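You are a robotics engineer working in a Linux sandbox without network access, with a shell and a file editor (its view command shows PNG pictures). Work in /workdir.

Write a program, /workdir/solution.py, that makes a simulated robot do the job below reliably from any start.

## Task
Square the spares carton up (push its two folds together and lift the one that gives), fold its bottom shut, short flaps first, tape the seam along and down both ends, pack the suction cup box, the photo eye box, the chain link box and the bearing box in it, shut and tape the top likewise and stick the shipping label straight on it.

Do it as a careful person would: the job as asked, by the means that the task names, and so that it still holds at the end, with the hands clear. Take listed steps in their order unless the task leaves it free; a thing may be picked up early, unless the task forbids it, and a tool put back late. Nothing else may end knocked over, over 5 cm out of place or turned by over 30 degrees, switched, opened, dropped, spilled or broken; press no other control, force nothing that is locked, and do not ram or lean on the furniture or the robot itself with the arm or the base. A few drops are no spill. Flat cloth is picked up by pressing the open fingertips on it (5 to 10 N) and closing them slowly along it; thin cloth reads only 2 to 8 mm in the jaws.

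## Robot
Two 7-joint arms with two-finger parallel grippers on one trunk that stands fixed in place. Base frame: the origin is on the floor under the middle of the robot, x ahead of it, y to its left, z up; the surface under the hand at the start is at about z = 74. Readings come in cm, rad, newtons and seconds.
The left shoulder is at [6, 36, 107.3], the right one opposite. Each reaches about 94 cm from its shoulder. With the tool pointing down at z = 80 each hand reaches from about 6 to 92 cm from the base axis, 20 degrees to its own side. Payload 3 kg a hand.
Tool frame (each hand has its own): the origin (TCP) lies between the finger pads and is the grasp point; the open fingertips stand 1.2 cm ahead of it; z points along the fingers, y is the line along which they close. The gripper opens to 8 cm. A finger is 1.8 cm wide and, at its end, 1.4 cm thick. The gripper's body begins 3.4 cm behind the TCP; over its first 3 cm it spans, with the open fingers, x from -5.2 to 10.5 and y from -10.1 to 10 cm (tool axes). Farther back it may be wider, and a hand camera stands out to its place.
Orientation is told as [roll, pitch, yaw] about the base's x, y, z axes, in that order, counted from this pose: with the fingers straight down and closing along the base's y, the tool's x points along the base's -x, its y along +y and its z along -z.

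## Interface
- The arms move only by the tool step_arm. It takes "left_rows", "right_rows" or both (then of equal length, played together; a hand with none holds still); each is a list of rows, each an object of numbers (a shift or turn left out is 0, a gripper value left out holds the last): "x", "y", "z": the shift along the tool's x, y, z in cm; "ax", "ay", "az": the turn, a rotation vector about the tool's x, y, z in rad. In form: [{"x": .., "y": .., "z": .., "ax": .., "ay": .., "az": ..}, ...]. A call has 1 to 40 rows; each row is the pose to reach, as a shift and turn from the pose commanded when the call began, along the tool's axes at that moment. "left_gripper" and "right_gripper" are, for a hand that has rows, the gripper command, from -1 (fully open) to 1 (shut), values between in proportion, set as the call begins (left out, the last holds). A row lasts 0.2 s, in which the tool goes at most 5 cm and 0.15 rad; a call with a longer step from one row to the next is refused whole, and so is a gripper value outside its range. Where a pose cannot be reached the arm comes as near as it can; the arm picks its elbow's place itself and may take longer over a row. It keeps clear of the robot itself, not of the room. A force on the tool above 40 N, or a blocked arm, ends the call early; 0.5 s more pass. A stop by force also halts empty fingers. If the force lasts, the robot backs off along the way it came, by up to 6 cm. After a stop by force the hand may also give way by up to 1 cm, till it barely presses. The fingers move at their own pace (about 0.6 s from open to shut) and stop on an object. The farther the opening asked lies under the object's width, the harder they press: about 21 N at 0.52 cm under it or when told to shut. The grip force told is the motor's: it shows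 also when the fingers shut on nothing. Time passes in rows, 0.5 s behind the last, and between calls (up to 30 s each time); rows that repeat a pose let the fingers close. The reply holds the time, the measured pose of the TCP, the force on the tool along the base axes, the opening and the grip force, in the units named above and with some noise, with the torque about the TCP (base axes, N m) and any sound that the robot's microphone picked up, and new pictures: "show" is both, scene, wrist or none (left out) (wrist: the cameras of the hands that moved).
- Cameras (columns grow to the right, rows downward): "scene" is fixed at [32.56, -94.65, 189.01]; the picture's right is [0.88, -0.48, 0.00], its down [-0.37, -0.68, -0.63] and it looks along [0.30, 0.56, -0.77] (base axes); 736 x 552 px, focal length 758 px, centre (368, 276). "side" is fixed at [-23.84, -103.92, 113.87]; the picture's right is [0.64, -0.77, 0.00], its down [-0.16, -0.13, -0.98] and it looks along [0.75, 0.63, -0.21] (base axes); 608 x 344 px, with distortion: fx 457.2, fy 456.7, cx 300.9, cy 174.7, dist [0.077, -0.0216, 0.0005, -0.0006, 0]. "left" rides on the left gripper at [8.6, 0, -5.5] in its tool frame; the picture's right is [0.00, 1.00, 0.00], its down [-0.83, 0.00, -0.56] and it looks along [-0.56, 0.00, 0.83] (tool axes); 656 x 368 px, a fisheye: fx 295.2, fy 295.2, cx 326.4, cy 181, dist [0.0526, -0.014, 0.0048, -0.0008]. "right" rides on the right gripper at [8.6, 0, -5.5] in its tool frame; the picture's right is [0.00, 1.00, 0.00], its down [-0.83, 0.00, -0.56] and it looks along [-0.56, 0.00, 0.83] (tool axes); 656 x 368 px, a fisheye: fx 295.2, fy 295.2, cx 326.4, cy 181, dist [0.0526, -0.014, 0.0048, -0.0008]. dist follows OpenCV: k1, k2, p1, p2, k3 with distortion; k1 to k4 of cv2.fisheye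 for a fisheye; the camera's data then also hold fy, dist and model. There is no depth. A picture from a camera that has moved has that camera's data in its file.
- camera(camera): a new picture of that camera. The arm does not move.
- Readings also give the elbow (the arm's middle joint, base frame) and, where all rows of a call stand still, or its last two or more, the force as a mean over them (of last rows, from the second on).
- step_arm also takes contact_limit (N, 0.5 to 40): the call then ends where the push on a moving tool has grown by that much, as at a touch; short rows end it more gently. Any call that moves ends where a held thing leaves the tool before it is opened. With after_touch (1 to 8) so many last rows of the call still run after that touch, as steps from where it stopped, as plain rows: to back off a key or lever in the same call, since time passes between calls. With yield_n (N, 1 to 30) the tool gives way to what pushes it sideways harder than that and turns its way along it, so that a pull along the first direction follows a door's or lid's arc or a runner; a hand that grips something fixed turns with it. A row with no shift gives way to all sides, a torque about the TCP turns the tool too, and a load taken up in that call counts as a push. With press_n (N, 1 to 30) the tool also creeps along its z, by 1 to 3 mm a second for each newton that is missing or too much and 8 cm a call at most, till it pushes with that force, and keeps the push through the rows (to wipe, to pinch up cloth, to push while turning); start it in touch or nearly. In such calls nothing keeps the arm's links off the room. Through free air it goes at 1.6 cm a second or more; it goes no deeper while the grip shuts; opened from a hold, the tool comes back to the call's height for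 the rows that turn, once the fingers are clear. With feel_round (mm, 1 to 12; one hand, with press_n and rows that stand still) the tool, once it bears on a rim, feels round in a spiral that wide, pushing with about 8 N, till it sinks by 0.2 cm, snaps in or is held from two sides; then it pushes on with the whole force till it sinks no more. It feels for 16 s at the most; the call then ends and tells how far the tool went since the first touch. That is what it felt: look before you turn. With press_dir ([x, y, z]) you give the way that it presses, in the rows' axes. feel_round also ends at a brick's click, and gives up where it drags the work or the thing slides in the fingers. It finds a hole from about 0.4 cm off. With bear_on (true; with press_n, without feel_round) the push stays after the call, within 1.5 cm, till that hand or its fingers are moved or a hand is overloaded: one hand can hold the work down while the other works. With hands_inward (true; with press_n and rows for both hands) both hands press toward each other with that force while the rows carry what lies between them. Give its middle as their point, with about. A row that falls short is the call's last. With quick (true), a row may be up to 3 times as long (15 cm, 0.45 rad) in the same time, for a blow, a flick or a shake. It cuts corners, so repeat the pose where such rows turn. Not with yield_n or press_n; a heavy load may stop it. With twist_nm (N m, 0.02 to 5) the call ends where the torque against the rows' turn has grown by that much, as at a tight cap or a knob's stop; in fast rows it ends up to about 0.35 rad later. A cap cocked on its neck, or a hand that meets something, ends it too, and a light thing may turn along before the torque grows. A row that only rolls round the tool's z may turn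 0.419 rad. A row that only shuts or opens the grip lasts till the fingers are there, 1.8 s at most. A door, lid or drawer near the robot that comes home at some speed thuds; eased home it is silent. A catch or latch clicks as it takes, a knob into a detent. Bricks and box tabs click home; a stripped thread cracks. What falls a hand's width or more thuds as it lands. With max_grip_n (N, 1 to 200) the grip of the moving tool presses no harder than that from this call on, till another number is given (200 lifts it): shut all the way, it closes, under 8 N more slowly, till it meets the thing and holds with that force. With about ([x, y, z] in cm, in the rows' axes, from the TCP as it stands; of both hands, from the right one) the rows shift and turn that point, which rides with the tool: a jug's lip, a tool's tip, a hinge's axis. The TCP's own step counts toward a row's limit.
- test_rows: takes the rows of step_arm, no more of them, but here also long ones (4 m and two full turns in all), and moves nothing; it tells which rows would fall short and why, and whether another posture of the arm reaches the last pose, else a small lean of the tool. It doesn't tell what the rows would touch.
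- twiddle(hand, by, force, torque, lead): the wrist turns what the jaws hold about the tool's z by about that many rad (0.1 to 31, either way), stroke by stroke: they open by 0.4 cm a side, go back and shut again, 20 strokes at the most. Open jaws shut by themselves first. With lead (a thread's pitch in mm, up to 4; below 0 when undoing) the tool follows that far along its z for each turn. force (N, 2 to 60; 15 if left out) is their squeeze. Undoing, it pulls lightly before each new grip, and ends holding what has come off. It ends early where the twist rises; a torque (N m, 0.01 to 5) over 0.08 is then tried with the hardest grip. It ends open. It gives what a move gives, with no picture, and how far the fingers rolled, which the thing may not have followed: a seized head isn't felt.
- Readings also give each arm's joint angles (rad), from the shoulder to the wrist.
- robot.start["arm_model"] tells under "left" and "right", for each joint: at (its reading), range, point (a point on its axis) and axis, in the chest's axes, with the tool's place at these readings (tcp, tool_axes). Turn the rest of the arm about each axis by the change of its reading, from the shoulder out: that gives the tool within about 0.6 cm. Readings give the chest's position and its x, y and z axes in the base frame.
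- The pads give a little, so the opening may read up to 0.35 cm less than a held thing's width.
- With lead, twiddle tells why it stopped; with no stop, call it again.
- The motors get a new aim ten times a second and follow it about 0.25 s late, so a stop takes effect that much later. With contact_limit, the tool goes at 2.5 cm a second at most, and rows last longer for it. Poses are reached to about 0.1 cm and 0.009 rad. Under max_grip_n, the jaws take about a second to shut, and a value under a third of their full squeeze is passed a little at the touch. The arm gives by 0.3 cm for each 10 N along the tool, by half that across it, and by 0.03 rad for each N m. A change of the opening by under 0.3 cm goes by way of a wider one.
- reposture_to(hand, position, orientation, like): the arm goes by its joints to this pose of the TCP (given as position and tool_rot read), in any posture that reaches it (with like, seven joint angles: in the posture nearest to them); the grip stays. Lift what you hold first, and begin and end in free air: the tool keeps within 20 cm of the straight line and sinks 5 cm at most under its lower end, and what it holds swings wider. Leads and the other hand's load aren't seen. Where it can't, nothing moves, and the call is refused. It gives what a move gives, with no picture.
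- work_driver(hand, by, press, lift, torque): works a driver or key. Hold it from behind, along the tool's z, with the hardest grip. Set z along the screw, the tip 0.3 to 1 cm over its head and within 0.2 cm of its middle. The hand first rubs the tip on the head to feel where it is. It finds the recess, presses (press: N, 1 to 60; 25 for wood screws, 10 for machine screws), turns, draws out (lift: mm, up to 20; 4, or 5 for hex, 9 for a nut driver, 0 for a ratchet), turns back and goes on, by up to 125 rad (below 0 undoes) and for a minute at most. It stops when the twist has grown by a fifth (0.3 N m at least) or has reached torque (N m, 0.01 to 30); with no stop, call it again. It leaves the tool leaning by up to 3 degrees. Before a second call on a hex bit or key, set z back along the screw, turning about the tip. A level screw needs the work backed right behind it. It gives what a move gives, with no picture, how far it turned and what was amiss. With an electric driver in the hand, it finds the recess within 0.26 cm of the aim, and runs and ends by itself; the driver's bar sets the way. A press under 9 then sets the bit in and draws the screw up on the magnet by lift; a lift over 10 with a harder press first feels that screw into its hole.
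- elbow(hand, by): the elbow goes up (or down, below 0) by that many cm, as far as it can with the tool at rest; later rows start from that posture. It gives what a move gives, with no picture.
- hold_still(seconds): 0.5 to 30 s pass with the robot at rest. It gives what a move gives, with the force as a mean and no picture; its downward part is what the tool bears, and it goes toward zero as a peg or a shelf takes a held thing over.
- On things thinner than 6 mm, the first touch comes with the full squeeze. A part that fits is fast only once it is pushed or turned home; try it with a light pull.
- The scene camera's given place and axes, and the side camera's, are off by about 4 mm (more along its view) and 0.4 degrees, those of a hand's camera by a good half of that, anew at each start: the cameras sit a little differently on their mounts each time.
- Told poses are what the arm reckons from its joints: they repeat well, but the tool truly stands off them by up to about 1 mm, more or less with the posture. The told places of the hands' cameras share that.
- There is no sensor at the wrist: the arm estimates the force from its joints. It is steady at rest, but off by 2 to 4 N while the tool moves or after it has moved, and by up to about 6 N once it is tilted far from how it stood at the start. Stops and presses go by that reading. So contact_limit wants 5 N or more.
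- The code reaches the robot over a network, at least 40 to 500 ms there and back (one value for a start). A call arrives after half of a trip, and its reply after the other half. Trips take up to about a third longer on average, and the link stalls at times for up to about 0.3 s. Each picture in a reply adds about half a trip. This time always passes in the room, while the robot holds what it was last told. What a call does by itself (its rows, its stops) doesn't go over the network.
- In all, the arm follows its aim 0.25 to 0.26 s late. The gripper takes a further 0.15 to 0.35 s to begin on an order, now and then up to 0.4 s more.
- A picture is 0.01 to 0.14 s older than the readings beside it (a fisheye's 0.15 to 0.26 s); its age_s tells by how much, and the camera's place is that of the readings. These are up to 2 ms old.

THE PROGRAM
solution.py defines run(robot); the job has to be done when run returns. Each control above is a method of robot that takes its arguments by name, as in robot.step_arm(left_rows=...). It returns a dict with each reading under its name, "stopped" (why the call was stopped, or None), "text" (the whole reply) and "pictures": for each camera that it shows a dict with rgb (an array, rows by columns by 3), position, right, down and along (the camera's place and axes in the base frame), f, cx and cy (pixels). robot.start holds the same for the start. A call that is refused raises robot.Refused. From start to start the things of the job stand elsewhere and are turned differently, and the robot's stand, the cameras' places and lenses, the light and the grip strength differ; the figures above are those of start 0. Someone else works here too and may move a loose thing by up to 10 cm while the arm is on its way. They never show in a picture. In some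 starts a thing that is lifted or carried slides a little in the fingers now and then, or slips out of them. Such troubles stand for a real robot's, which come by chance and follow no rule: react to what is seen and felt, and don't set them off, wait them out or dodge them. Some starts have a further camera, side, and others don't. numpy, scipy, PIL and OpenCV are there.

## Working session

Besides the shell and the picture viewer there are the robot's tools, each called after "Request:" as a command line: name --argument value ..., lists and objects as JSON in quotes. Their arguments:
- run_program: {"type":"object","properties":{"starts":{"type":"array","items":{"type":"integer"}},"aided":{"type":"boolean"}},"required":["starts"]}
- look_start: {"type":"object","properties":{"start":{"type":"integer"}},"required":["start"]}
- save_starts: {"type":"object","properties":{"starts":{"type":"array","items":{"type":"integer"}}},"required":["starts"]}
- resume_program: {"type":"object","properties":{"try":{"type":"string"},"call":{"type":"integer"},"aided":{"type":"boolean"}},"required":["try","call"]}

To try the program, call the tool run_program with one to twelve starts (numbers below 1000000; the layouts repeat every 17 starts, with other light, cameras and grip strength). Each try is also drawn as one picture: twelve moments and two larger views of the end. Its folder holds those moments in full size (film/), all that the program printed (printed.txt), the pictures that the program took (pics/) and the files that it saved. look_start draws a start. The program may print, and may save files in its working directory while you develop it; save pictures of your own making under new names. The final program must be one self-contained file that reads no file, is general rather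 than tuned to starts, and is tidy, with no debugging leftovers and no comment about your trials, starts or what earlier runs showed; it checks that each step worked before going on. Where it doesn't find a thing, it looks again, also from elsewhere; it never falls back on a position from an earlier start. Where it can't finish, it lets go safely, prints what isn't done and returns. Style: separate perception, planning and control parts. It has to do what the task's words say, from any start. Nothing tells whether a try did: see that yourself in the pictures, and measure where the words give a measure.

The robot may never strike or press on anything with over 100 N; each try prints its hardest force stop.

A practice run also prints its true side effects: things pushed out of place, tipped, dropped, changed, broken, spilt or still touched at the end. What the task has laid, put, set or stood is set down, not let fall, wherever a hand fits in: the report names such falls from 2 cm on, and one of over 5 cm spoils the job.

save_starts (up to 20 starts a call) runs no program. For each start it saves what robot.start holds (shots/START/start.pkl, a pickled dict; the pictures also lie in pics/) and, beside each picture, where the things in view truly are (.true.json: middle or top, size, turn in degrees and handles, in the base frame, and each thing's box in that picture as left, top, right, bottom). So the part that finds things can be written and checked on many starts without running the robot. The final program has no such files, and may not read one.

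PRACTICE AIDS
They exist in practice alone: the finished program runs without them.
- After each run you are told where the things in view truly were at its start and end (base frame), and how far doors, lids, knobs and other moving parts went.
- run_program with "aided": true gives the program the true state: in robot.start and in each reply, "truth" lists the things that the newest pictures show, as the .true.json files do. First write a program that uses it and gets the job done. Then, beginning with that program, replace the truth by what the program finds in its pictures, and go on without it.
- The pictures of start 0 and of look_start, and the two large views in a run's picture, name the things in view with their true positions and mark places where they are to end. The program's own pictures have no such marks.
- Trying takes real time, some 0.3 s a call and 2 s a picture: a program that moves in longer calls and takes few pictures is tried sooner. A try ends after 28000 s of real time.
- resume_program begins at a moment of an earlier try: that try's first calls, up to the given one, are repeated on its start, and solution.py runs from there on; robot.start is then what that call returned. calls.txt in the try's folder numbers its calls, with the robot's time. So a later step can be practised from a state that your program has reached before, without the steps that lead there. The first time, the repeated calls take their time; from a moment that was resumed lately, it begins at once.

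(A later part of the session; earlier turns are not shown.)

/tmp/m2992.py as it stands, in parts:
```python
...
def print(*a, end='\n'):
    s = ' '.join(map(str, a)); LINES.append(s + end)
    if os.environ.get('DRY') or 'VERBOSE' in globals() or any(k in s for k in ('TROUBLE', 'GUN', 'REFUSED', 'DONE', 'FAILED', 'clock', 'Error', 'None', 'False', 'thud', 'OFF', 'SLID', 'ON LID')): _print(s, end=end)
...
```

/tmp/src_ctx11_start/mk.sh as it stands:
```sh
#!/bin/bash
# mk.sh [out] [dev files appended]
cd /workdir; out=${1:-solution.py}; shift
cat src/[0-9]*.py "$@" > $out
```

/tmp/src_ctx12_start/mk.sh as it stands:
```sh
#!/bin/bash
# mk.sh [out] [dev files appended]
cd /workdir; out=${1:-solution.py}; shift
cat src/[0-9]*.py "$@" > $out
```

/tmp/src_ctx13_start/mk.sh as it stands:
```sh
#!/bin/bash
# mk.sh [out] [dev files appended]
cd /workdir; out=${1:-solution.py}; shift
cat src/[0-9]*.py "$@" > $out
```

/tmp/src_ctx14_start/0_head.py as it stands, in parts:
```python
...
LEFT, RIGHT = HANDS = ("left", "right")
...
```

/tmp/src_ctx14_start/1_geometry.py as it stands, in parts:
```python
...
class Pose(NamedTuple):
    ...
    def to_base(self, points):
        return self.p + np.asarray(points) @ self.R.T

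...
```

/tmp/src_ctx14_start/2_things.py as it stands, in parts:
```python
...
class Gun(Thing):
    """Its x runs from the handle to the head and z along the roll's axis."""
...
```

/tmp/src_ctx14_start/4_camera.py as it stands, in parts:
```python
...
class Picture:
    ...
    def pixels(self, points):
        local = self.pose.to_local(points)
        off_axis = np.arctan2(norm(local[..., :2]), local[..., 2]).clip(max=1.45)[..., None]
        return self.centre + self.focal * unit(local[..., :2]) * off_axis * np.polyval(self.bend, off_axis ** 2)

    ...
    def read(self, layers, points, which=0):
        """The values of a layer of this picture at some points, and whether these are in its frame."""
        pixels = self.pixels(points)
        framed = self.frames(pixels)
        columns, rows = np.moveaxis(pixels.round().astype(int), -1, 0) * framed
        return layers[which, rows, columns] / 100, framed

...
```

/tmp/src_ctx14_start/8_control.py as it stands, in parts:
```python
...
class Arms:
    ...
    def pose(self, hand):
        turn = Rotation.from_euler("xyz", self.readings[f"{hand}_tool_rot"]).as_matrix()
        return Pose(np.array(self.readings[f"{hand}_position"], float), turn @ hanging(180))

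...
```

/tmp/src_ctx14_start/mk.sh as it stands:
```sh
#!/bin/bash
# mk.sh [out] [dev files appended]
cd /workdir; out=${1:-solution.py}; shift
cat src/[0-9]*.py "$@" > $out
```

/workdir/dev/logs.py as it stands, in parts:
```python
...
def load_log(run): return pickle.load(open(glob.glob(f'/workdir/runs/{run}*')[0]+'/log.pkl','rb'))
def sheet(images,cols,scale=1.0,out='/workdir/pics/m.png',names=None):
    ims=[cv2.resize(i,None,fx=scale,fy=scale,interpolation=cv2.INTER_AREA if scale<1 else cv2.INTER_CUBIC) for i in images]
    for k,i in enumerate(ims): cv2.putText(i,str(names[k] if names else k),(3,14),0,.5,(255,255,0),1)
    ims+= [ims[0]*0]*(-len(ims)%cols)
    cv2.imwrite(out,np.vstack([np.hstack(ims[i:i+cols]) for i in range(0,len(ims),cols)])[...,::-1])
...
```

```bash
cd /workdir; cat dev/log.py; cat dev/mkx.py
```

```text
# ---------------------------------------------------------------- dev: logging, checkpoints
import resource, pickle, time, os, sys, types, base64, zlib, traceback
def _register():
    m = types.ModuleType('sol'); m.__dict__.update(globals()); sys.modules['sol'] = m
    for c in (Pose, Block, Carton, Box, Spare, Gun, Label, Feeder, Paint, Bench, World, Layout, Picture, Grasp, Waypoint, Stroke): c.__module__ = 'sol'
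_init = Picture.__init__
def _pinit(self, data, *a):
    _init(self, data, *a); self.truth = data.get('truth'); self.clock = data.get('clock')
Picture.__init__ = _pinit
def _get(self): return {**{k: v for k, v in self.__dict__.items() if k in ('hand', 'told', 'pose', 'focal', 'centre', 'bend', 'gap', 'other_arm', 'truth', 'clock')}, 'rgb': self.rgb if isinstance(self.rgb, bytes) else cv2.imencode('.png', self.rgb)[1].tobytes()}
def _set(self, d):
    self.__dict__.update(d); self.rgb = cv2.imdecode(np.frombuffer(d['rgb'], np.uint8), 1)
    if 'occluders' in d: o = d['occluders']; self.gap = norm(o[-1, :3] - o[-5, :3]) - FINGER; o = o[:-len(hand_balls(0))]; self.other_arm = o[o[:, 3] > 0]
Picture.__getstate__, Picture.__setstate__ = _get, _set
def _copy(self): o = object.__new__(Picture); o.__dict__.update(self.__dict__); return o
Picture.__copy__ = _copy
def brief(x):
    if isinstance(x, Carton): return f"C({x.pose.p[0]:.1f},{x.pose.p[1]:.1f},{x.pose.yaw:.0f}){'L' if x.lies else ''} k{x.skew:.0f} f" + ','.join(f'{a:.0f}' for a in x.flaps)
    if isinstance(x, Pose): return f"({x.p[0]:.1f},{x.p[1]:.1f},{x.p[2]:.1f},{x.yaw:.0f})"
    if hasattr(x, 'pose'): return type(x).__name__[0] + brief(x.pose)
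    if isinstance(x, World): return f"W {x.bench}"
    if isinstance(x, (dict, tuple)): return ''
    return str(x)[:60]
def refusal(kw):
    h, A = kw['hand'], JOB.arms; a, b = A.joints(h), np.array(kw['like']); o = arm_balls(OTHER[h], A.joints(OTHER[h]), hand_balls(4)); Q = [mix(a, b, t) for t in np.linspace(0, 1, 11)]
    apart = [distance_between(arm_balls(h, q, hand_balls(4)), o) for q in Q]; z = [forward(h, q)[0].p[2] for q in Q]
    return f"{a.round(2).tolist()}>{b.round(2).tolist()} {A.pose(h).p.round()}>{np.round(kw['position'])} apart {apart[0]:.0f}/{min(apart):.0f}/{apart[-1]:.0f} sink {min(z[0], z[-1]) - min(z):.0f}".replace(', ', ',')
class Proxy:
    def __init__(s, r): s.r, s.start, s.Refused, s.clock, s.n, s.pics = r, r.start, r.Refused, 0, 0, 0
    def __getattr__(s, name):
        def call(**kw):
            s.n += 1
            try: r = getattr(s.r, name)(**kw)
            except s.Refused as e: print(f'  [{s.clock:.0f}] REFUSED', kw.get('hand'), refusal(kw) if 'no way there' in str(e) else name + str(e)[:150]); raise
            s.clock = r.get('clock', s.clock)
            if name == 'camera':
                s.pics += 1
                for p in r['pictures'].values(): p['truth'] = r.get('truth'); p['clock'] = s.clock
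            h = str(r.get('heard') or '').replace('rip', '').strip(', ')
            if h: print(f'  [{s.clock:.0f}] heard', h)
            return r
        return call
LOG = []; RESUME = None; STOP = 99; QUIET = ('track_carton',); _print = print; LINES = []
def print(*a, end='\n'):
    s = ' '.join(map(str, a)); LINES.append(s + end)
    if os.environ.get('DRY') or 'VERBOSE' in globals() or any(k in s for k in ('TROUBLE', 'GUN', 'REFUSED', 'DONE', 'FAILED', 'clock', 'Error', 'None', 'False', 'thud', 'OFF', 'SLID', 'ON LID')): _print(s, end=end)
def light(x):
    if isinstance(x, Picture):
        if '_light' not in x.__dict__: o = copy(x); o.__dict__.pop('edges', 0); o.rgb = cv2.imencode('.png', x.rgb)[1].tobytes(); x._light = o
        return x._light
    if isinstance(x, World): return replace(x, boxes=dict(x.boxes), packed=dict(x.packed))
    return type(x)(map(light, x)) if type(x) in (list, tuple) else x
def against_truth(name, a, out):
    """error of a finding; '' where no truth is given"""
    P = a[0]
    if not hasattr(out, 'pose') or not truth_of(P): return ''
    if name == 'find_packed': out = replace(out, pose=a[1].pose @ out.pose)
    if isinstance(out, Carton):
        t = true_carton(P, out)
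        if t is None: return ''
        f = 0 if name == 'track_carton' or out.flaps == SHUT else np.abs(np.subtract(t.flaps, out.flaps))[::1 + (min(out.flaps[::2]) > 25)].max()
        d, g = t.pose.distance(out.pose), t.pose.angle(out.pose); return f'e{d:.1f}/{g:.0f}/{f:.0f}' + (' OFF ' + brief(t)) * bool(d > .6 or g > 3 or f > 8 or abs(t.skew - out.skew) > 4)
    if isinstance(out, Gun):
        t = next((t for n, t in truth_of(P).items() if 'gun' in n and 'handles' in t), None)
        if t is None: return ''
        c, h = out.pose.to_local(t['centre']), out.pose.to_local(t['handles'][0]) - (-9.35, -1.75, 0); r = c + (c - h) * 1.5
        return f'e{norm(c):.1f} roller{r.round(1)}' + ' OFF' * bool(norm(r) > .8)
    if isinstance(out, Box): t = true_box(P, next(s for s in SPARES if s.paint == out.paint)); t = t and t.turned_like(out)
    else: t = true_label(P)
    if t is None: return ''
    d, g = t.pose.distance(out.pose), abs(wrapped(t.pose.yaw - out.pose.yaw, 180)); return f'e{d:.1f}/{g:.0f}' + (' OFF ' + brief(t)) * bool(d > .6 or g > 5)
DEPTH = [0]
def logged(name):
    fn = globals()[name]
    def call(*a, **k):
        if DEPTH[0]: return fn(*a, **k)
        t = time.process_time(); DEPTH[0] += 1
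        try: out = fn(*a, **k)
        finally: DEPTH[0] -= 1
        LOG.append((STEP, name, light(a), k, light(out)))
        try: e = against_truth(name, a, out)
        except Exception as x: e = repr(x)
        if name == 'find_held' and out: e += f' slid {(a[2].to_local(out.pose.p) - a[2].to_local(a[1].pose.p)).round(1)} {out.pose.angle(a[1].pose):.0f}' + ' SLID' * bool(out.pose.distance(a[1].pose) > 1)
        if name == 'find_label' and out: e += ' ON LID ' + brief(a[1].inverse() @ out.pose)
        if name == 'is_taped': e += str(np.round(tape_cover(a[0], replace(a[1], flaps=SHUT)), 2))
        print(f'  [{ROBOT.clock:.0f}]', name, *(s.name[:2] for s in a if isinstance(s, Spare)), brief(out), e, *([f'{time.process_time() - t:.0f}s'] if time.process_time() - t > 5 else []))
        return out
    globals()[name] = call
def _note(self, t): print(f'  [{ROBOT.clock:.0f}] TROUBLE', f's{STEP}', str(t).split(';')[0][:110], '<', ' '.join(f'{f.name}:{f.lineno}' for f in traceback.extract_tb(t.__traceback__)[1:4] if f.name not in ('perform', 'play', 'check', '_lplay')), LAST[0], np.round(self.arms.pose(LEFT).p), np.round(self.arms.pose(RIGHT).p))
Job.note = _note
LAST = ['']; NAMED = {}; _stroke0 = stroke
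def stroke(*a, **k):
    s = _stroke0(*a, **k); f = sys._getframe(1)
    while f.f_code.co_name in ('pinch', 'through', 'stroke'): f = f.f_back
    NAMED[id(s)] = f'{f.f_code.co_name}:{f.f_lineno}'; return s
_play0 = Arms.play
def _lplay(self, step): LAST[0] = NAMED.get(id(step)); _play0(self, step); LAST[0] = ''
Arms.play = _lplay
_feel = Arms.feel
def _lfeel(self, *a):
    F, play = [], self.play
    def recorded(step): play(step); F.append(self.force(RIGHT) @ a[1])
    self.play = recorded
    try: return _feel(self, *a)
    finally: del self.play; print(f'  [{ROBOT.clock:.0f}] felt', len(F) - 1, ' '.join(f'{f:.1f}' for f in F))
Arms.feel = _lfeel
_pictures = Arms.pictures
def _lpictures(self, hands):
    out = _pictures(self, hands); LOG.append((STEP, 'pictures', (light(out),), dict(aims=dict(self.aims), gaps={h: self.gap(h) for h in HANDS}), None)); return out
Arms.pictures = _lpictures
def dev_job(robot):
    global ROBOT, STEP, JOB
    _register(); STEP = 0
    for n in list(globals()):
        if n.startswith(('find_', 'track_')) or n in ('calibrated', 'is_taped'): logged(n)
    ROBOT = robot = Proxy(robot); JOB = job = Job(robot); first = 0; marks = {}
    if RESUME: first, job.world, job.layout, job.arms.mountings = pickle.loads(zlib.decompress(base64.b64decode(RESUME)))
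    return job, first
def run(robot):
    global STEP
    t0 = time.time(); job, first = dev_job(robot); robot = ROBOT; marks = {}
    try:
        if 'experiment' in globals(): return experiment(job)
        for STEP, (name, step) in list(enumerate(job.steps()))[first:STOP]:
            if job.layout and STEP > 3: job.layout.room = job.layout.room[::5].astype(np.float32)
            marks[STEP] = (robot.clock, base64.b64encode(zlib.compress(pickle.dumps((STEP, job.world, job.layout, job.arms.mountings)))).decode())
            print(f'{STEP} {name} [{robot.clock:.0f}]'); step()
        if STOP == 99: job.rest(*HANDS)
        print('DONE', end=' ')
    except Trouble as t: job.note(t); print('FAILED', end=' '); job.give_up()
    except Exception: print(traceback.format_exc()[-900:])
    finally:
        print(f'clock {robot.clock:.0f} calls {robot.n} pics {robot.pics} real {time.time() - t0:.0f} cpu {time.process_time():.0f} MB {resource.getrusage(0).ru_maxrss >> 10}')
        if not os.environ.get('DRY'): open('lines.txt', 'w').write(''.join(LINES)); pickle.dump(marks, open('marks.pkl', 'wb')); pickle.dump(LOG, open('log.pkl', 'wb'))
"""mkx.py [--aid] [--run R --step N] [--stop M] [files]: builds a dev solution.py; prints the call to resume from"""
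import sys, argparse, pickle, glob, subprocess
p=argparse.ArgumentParser(); p.add_argument('--aid',action='store_true'); p.add_argument('--run'); p.add_argument('--step',type=int); p.add_argument('--stop',type=int,default=99); p.add_argument('files',nargs='*'); a=p.parse_args()
tail=f'\nSTOP = {a.stop}\n'
if a.run:
    d=glob.glob(f'/workdir/runs/{a.run}*')[0]; clock,state=pickle.load(open(d+'/marks.pkl','rb'))[a.step]; tail+=f'RESUME = "{state}"\n'
    print(d.split('/')[-1],[l.strip() for l in open(d+'/calls.txt') if l[0].isdigit() and abs(float(l.split()[1])-clock)<.8])
open('/tmp/tail.py','w').write(tail)
subprocess.run(['/workdir/src/mk.sh','solution.py','dev/truth.py']+['dev/aid.py']*a.aid+['dev/log.py','/tmp/tail.py']+a.files)
```

```bash
cd /workdir; cat > /tmp/a.py <<'E'
exec(open('/workdir/dev/logs.py').read())
ims=[];names=[]
for run in ('060_start85','060_start88','060_start86'):
    L=load_log(run)
    k=0
    for s,n,a,kw,o in L:
        if n=='find_held' and isinstance(a[1],Gun) and s==4:
            for p in a[0]:
                pt=o.pose.to_base(Gun.ROLLER)
                u,v=p.pixels(pt).astype(int); h=50
                im=np.pad(p.rgb,((h,h),(h,h),(0,0)))[v:v+2*h,u:u+2*h][::-1,::-1]
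                ims.append(cv2.resize(im,(300,300),interpolation=cv2.INTER_CUBIC)); names.append(f'{run[-2:]} {p.clock:.0f}')
sheet(ims,4,names=names)
ims=[]
for run in ('060_start85','060_start88'):
    L=load_log(run)
    a=[a for s,n,a,kw,o in L if n=='is_taped' and not o][-1]
    for p in a[0]:
        if p.hand==RIGHT: ims.append(p.rgb[::-1,::-1].copy())
sheet(ims,2,out='/workdir/pics/m2.png')
E
OMP_NUM_THREADS=1 python3 /tmp/a.py; grep -c "heard snap" runs/05[6-9]*/lines.txt runs/060*/lines.txt | tr '\n' ' '
```

```text
runs/056_start36/lines.txt:3 runs/056_start37/lines.txt:1 runs/056_start39/lines.txt:2 runs/056_start41/lines.txt:2 runs/056_start42/lines.txt:0 runs/056_start44/lines.txt:2 runs/056_start48/lines.txt:2 runs/056_start49/lines.txt:2 runs/057_start36/lines.txt:1 runs/057_start37/lines.txt:2 runs/057_start39/lines.txt:2 runs/057_start41/lines.txt:2 runs/057_start42/lines.txt:2 runs/057_start48/lines.txt:2 runs/057_start50/lines.txt:2 runs/057_start51/lines.txt:2 runs/058_start36/lines.txt:1 runs/058_start52/lines.txt:1 runs/058_start54/lines.txt:2 runs/058_start55/lines.txt:0 runs/058_start57/lines.txt:1 runs/058_start61/lines.txt:0 runs/058_start63/lines.txt:1 runs/058_start66/lines.txt:0 runs/059_start36/lines.txt:2 runs/059_start45/lines.txt:2 runs/059_start49/lines.txt:2 runs/059_start77/lines.txt:2 runs/059_start78/lines.txt:2 runs/059_start80/lines.txt:3 runs/059_start82/lines.txt:2 runs/059_start84/lines.txt:2 runs/060_start85/lines.txt:4 runs/060_start86/lines.txt:2 runs/060_start87/lines.txt:2 runs/060_start88/lines.txt:5 runs/060_start89/lines.txt:3 runs/060_start90/lines.txt:2 runs/060_start91/lines.txt:2 runs/060_start92/lines.txt:1 runs/060_start93/lines.txt:2 runs/060_start98/lines.txt:2 
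```

View /workdir/pics/m.png

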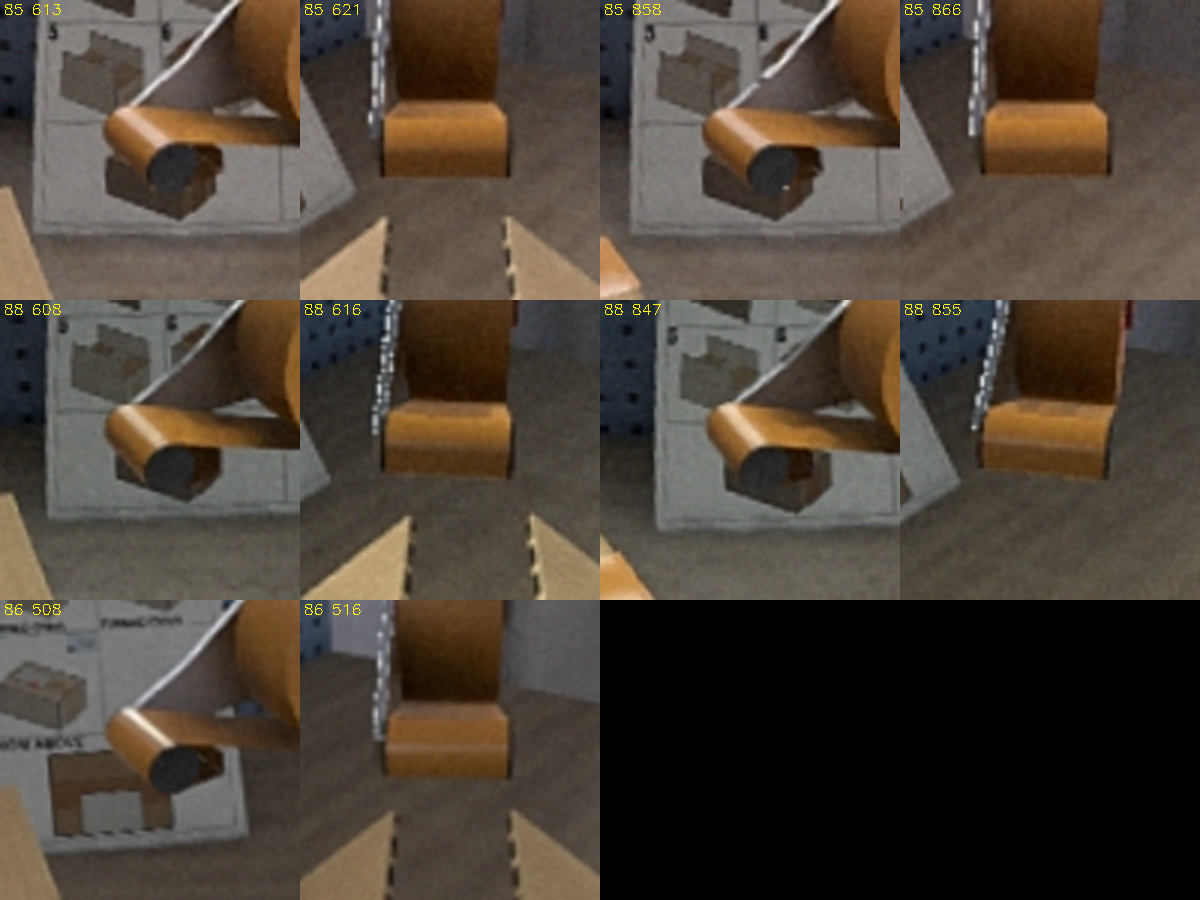

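View /workdir/pics/m2.png

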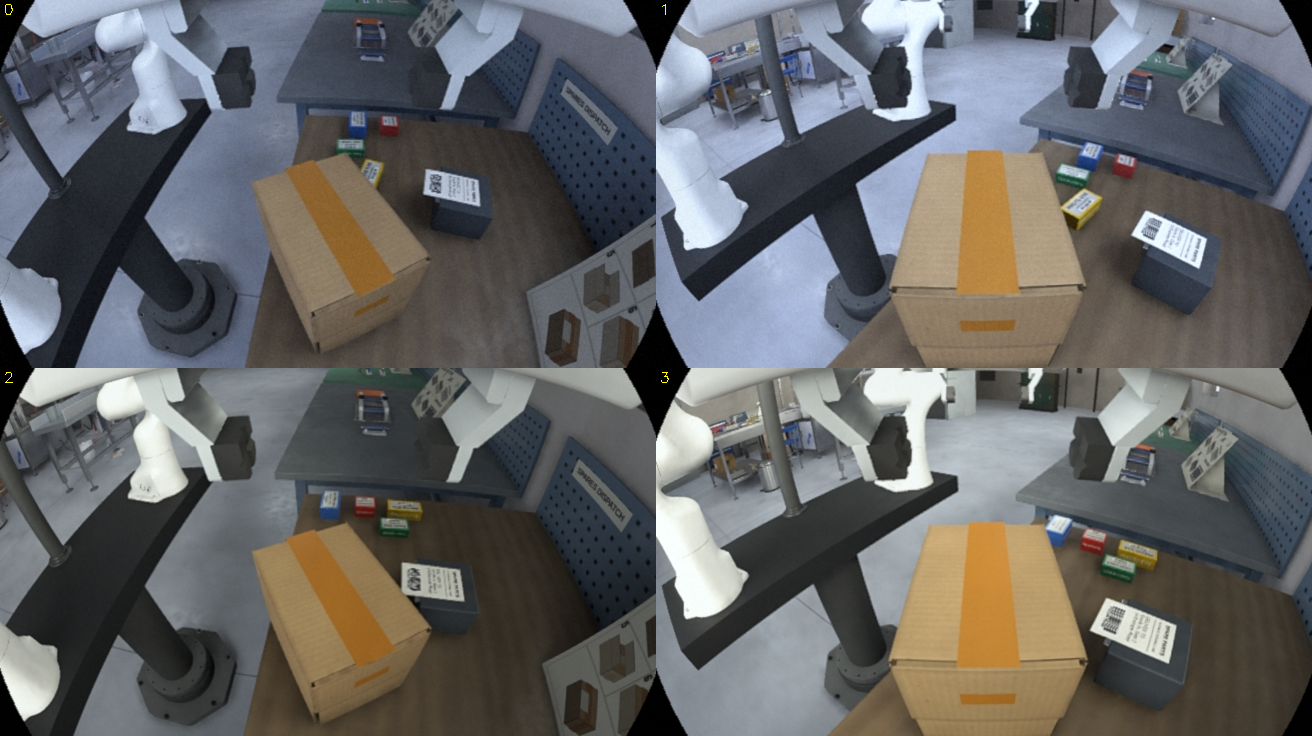

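```bash
cd /workdir; python3 - <<'E'
import glob,re
for f in sorted(glob.glob('runs/05[6-9]*/lines.txt')+glob.glob('runs/060*/lines.txt')):
    L=open(f).read().split('\n'); k=0; out=[]
    for i,l in enumerate(L):
        if 'find_held G' in l:
            fl=[x for x in L[i:i+8] if 'felt' in x]
            t=[x for x in L[i:i+14] if 'is_taped' in x]
            if fl and t:
                v=[float(x) for x in fl[0].split()[3:]]
                out.append(f"n{len(v)-1} d{v[-1]-v[1]:.1f} last{v[-1]-v[-2]:.1f},{v[-2]-v[-3]:.1f},{v[-3]-v[-4]:.1f} {'' if 'True' in t[0] else 'BAD'}")
    print(f[5:16],' | '.join(out))
E
```

```text
056_start36 n6 d5.0 last2.5,2.4,0.8 BAD | n7 d5.8 last2.6,2.6,1.0 
056_start37 n6 d5.3 last2.6,2.5,-0.5 
056_start39 n7 d7.1 last2.4,3.4,0.9  | n6 d5.2 last2.4,2.4,0.0 
056_start41 n7 d6.8 last2.6,2.7,0.6  | n7 d7.7 last2.9,3.1,2.6 Traceback (most recent call last):
  File "<stdin>", line 10, in <module>
IndexError: list index out of range
```

```bash
cd /workdir; python3 - <<'E'
import glob,re
for f in sorted(glob.glob('runs/05[3-9]*/lines.txt')+glob.glob('runs/060*/lines.txt')):
    L=open(f).read().split('\n'); k=0; out=[]
    for i,l in enumerate(L):
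        if 'find_held G' in l:
            fl=[x for x in L[i:i+8] if '] felt' in x]
            t=[x for x in L[i:i+14] if 'is_taped' in x]
            if fl and t:
                v=[float(x) for x in fl[0].split()[3:]]
                if len(v)<4: continue
                base=sum(v[:4])/4
                out.append(f"n{len(v)-1} {v[-1]-base:.1f}{'' if 'True' in t[0] else ' BAD'+t[0][-10:]}")
    if out: print(f[5:8]+f[14:16],' | '.join(out),end=';  ')
E
grep -h "^[0-9]* *6[2-6][0-9]\." runs/060_start85/calls.txt | cut -c1-200 | head -30
```

```text
307 620.7 s hold_still
308 620.9 s camera
309 624.2 s step_arm
310 625.9 s step_arm
311 628.9 s step_arm
312 631.2 s step_arm
313 635.1 s step_arm
314 636.3 s step_arm
315 637.6 s step_arm
316 638.9 s step_arm
317 640.1 s step_arm
318 641.4 s step_arm
319 642.7 s step_arm
320 648.7 s step_arm
321 652.8 s step_arm
322 654.0 s step_arm
323 655.3 s step_arm
324 656.5 s step_arm
325 657.8 s step_arm
326 659.1 s step_arm
327 660.3 s step_arm
328 661.6 s step_arm
329 662.9 s step_arm
330 664.1 s step_arm
331 668.0 s step_arm
```

```bash
cd /workdir; grep -n -B8 -A3 "is_taped False" runs/059_start80/lines.txt | cut -c1-200 | head -20; grep -n -B8 "is_taped False" runs/056_start36/lines.txt | cut -c1-200 | head -10; echo; tail -12 runs/060_start92/lines.txt | cut -c1-260; grep -n -A12 "held thing left.*carry_gun\|held thing left.*return_gun" runs/060_start87/lines.txt | cut -c1-220
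```

```text
82-  [1357] track_carton C(66.4,-15.4,29) k90 f50,87,36,83 e0.4/1/0
83-  [1378] felt 5 -1.7 -2.1 -1.8 -2.1 1.3 3.7
84-  [1399] felt 9 -4.3 -4.9 -4.7 -4.6 -3.8 -3.7 -3.6 -2.9 0.6 6.4
85-  [1448] felt 13 2.9 3.1 2.5 2.2 1.4 1.1 0.8 0.9 1.5 1.5 2.2 5.1 6.5 8.3
86-  [1448] TROUBLE s11 nothing is felt where the carton should be < tape:2493 use_gun:2585 run_tape:2619  [ 67. -16.  86.] [50. 13. 89.]
87-  [1464] heard snap
88-  [1518] find_gun G(86.2,-56.8,76.9,34) e0.2 roller[-0.  -0.2  0. ] 9s
89-  [1534] find_carton C(66.5,-15.7,30) k90 f90,90,90,90 e0.1/0/0
90:  [1534] is_taped False [1.  1.  0.5]
91:  [1543] is_taped False [1.  1.  0.5]
92-  [1559] find_gun G(86.2,-56.8,76.9,34)  9s
93-  [1610] find_held G(82.5,-43.0,94.9,-150) e0.1 roller[ 0.   0.2 -0.1] slid [0.3 0.  0.3] 3
94-  [1610] track_carton C(66.8,-15.8,30) k90 f90,90,90,90 e0.3/0/0
32-  [612] find_held G(82.1,-43.1,102.3,-149) e0.1 roller[-0.   0.   0.1] slid [ 0. -0.  0.] 1
33-  [612] track_carton C(66.3,-15.8,29) k90 f50,87,52,86 e0.2/1/0
34-  [634] felt 6 -0.6 -0.2 1.2 -0.9 -0.1 2.3 4.8
35-  [655] felt 7 -2.4 -3.1 -3.7 -4.8 -4.2 -2.3 0.2 4.9
36-  [694] felt 7 -0.7 -0.7 -0.5 1.0 2.1 0.9 4.2 6.3
37-  [712] heard snap
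38-  [752] find_gun G(77.4,-65.9,76.9,15) e0.0 roller[ 0.1 -0.1  0. ] 9s
39-  [768] find_carton C(66.2,-15.8,30) k90 f90,90,90,90 e0.1/0/0
40:  [768] is_taped False [1.  1.  0.5]
41-  [786] find_gun G(77.4,-65.9,76.9,15) e0.0 roller[ 0.  -0.1  0. ] 9s

  [823] track_carton C(66.1,-15.9,30) k90 f50,87,54,87 e0.1/0/0
  [850] felt 6 -0.1 0.2 0.8 0.6 0.5 3.6 6.5
  [874] felt 8 -1.9 -1.6 -0.7 -0.5 -0.1 -1.4 -0.7 3.8 8.3
  [928] felt 11 -4.2 -3.9 -3.6 -3.5 -3.4 -3.3 -3.8 -1.7 -0.4 1.6 2.9 4.0
  [946] heard snap
  [958] heard thud
  [960] TROUBLE s4 stopped (right hand): the held thing left the tool < return_gun:2555 carry_gun:2542 go:2219  [ 48.  42. 114.] [ 84. -47.  95.]
  [986] find_gun None 
  [1024] find_gun None  8s
  [1087] find_gun None  18s
  [1087] TROUBLE s4 a thing is not to be seen < tape:2494 return_gun:2548 look_at_gun:2347  [ 48.  42. 114.] [ 68. -27. 104.]
FAILED clock 1110 calls 486 pics 64 real 1282 cpu 181 MB 395
41:  [750] TROUBLE s4 stopped (right hand): the held thing left the tool < return_gun:2555 carry_gun:2542 go:2219  [ 48.  42. 114.] [ 84. -47.  95.]
42-  [772] find_gun G(75.4,-33.1,82.6,-97) e0.2 roller[-0.1  0.2 -0.1] 6s
43-  [784] find_carton C(64.0,-12.2,24) k90 f90,90,90,90 e0.1/0/0 9s
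44-  [784] is_taped True [1. 1. 1.]
45-  [784] is_taped True [1. 1. 1.]
46-  [822] find_gun G(77.6,-24.7,76.9,-151) e2.5 roller[-0.6  0.1 -1.9] OFF 5s
47-  [833] find_carton C(63.9,-12.3,24) k90 f90,90,90,90 e0.1/0/0
48-  [864] find_gun G(69.7,-36.2,76.9,-146) e0.1 roller[-0.1 -0.1  0. ] 6s
49-  [875] find_carton C(63.9,-12.2,24) k90 f90,90,90,90 e0.1/0/0
50-  [904] find_gun G(67.1,-41.8,76.9,-146) e0.1 roller[-0.   0.1  0. ]
51-  [913] find_carton C(63.9,-12.2,24) k90 f90,90,90,90 e0.1/0/0
52-  [976] find_gun G(66.3,-57.1,76.9,-5) e0.1 roller[-0.2 -0.2  0. ] 7s
53-  [988] find_carton C(63.9,-12.2,24) k90 f90,90,90,90 e0.1/0/0
--
104:  [1829] TROUBLE s11 stopped (right hand): the held thing left the tool < return_gun:2555 carry_gun:2542 go:2219  [ 48.  42. 114.] [ 79. -62.  86.]
105-  [1851] find_gun G(89.9,-59.0,76.9,80) e0.1 roller[-0.  -0.2  0. ] 5s
106-  [1863] find_carton C(66.5,-15.9,30) k90 f90,90,90,90 e0.1/0/0
107-  [1863] is_taped True [1. 1. 1.]
108-  [1863] is_taped True [1. 1. 1.]
109-  [1897] find_gun G(76.7,-50.1,76.9,83) e0.1 roller[-0. -0.  0.] 7s
110-  [1911] find_carton C(66.5,-15.9,30) k90 f90,90,90,90 e0.1/0/0
111-  [1926] find_gun G(76.7,-50.2,76.9,83) e0.0 roller[-0. -0.  0.] 7s
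112-  [1977] find_gun G(77.4,-66.0,76.9,15) e0.1 roller[-0.  -0.1  0. ] 9s
113-12 sticking the label on [1977]
114-  [1995] track_carton C(66.6,-15.9,29) k90 f90,90,90,90 e0.1/0/0
115-  [2019] find_carton C(60.3,-26.9,10) k90 f90,90,90,90 e0.0/0/0
116-  [2034] find_feeder F(90.9,-9.3,81.5,2) e0.2/0
```

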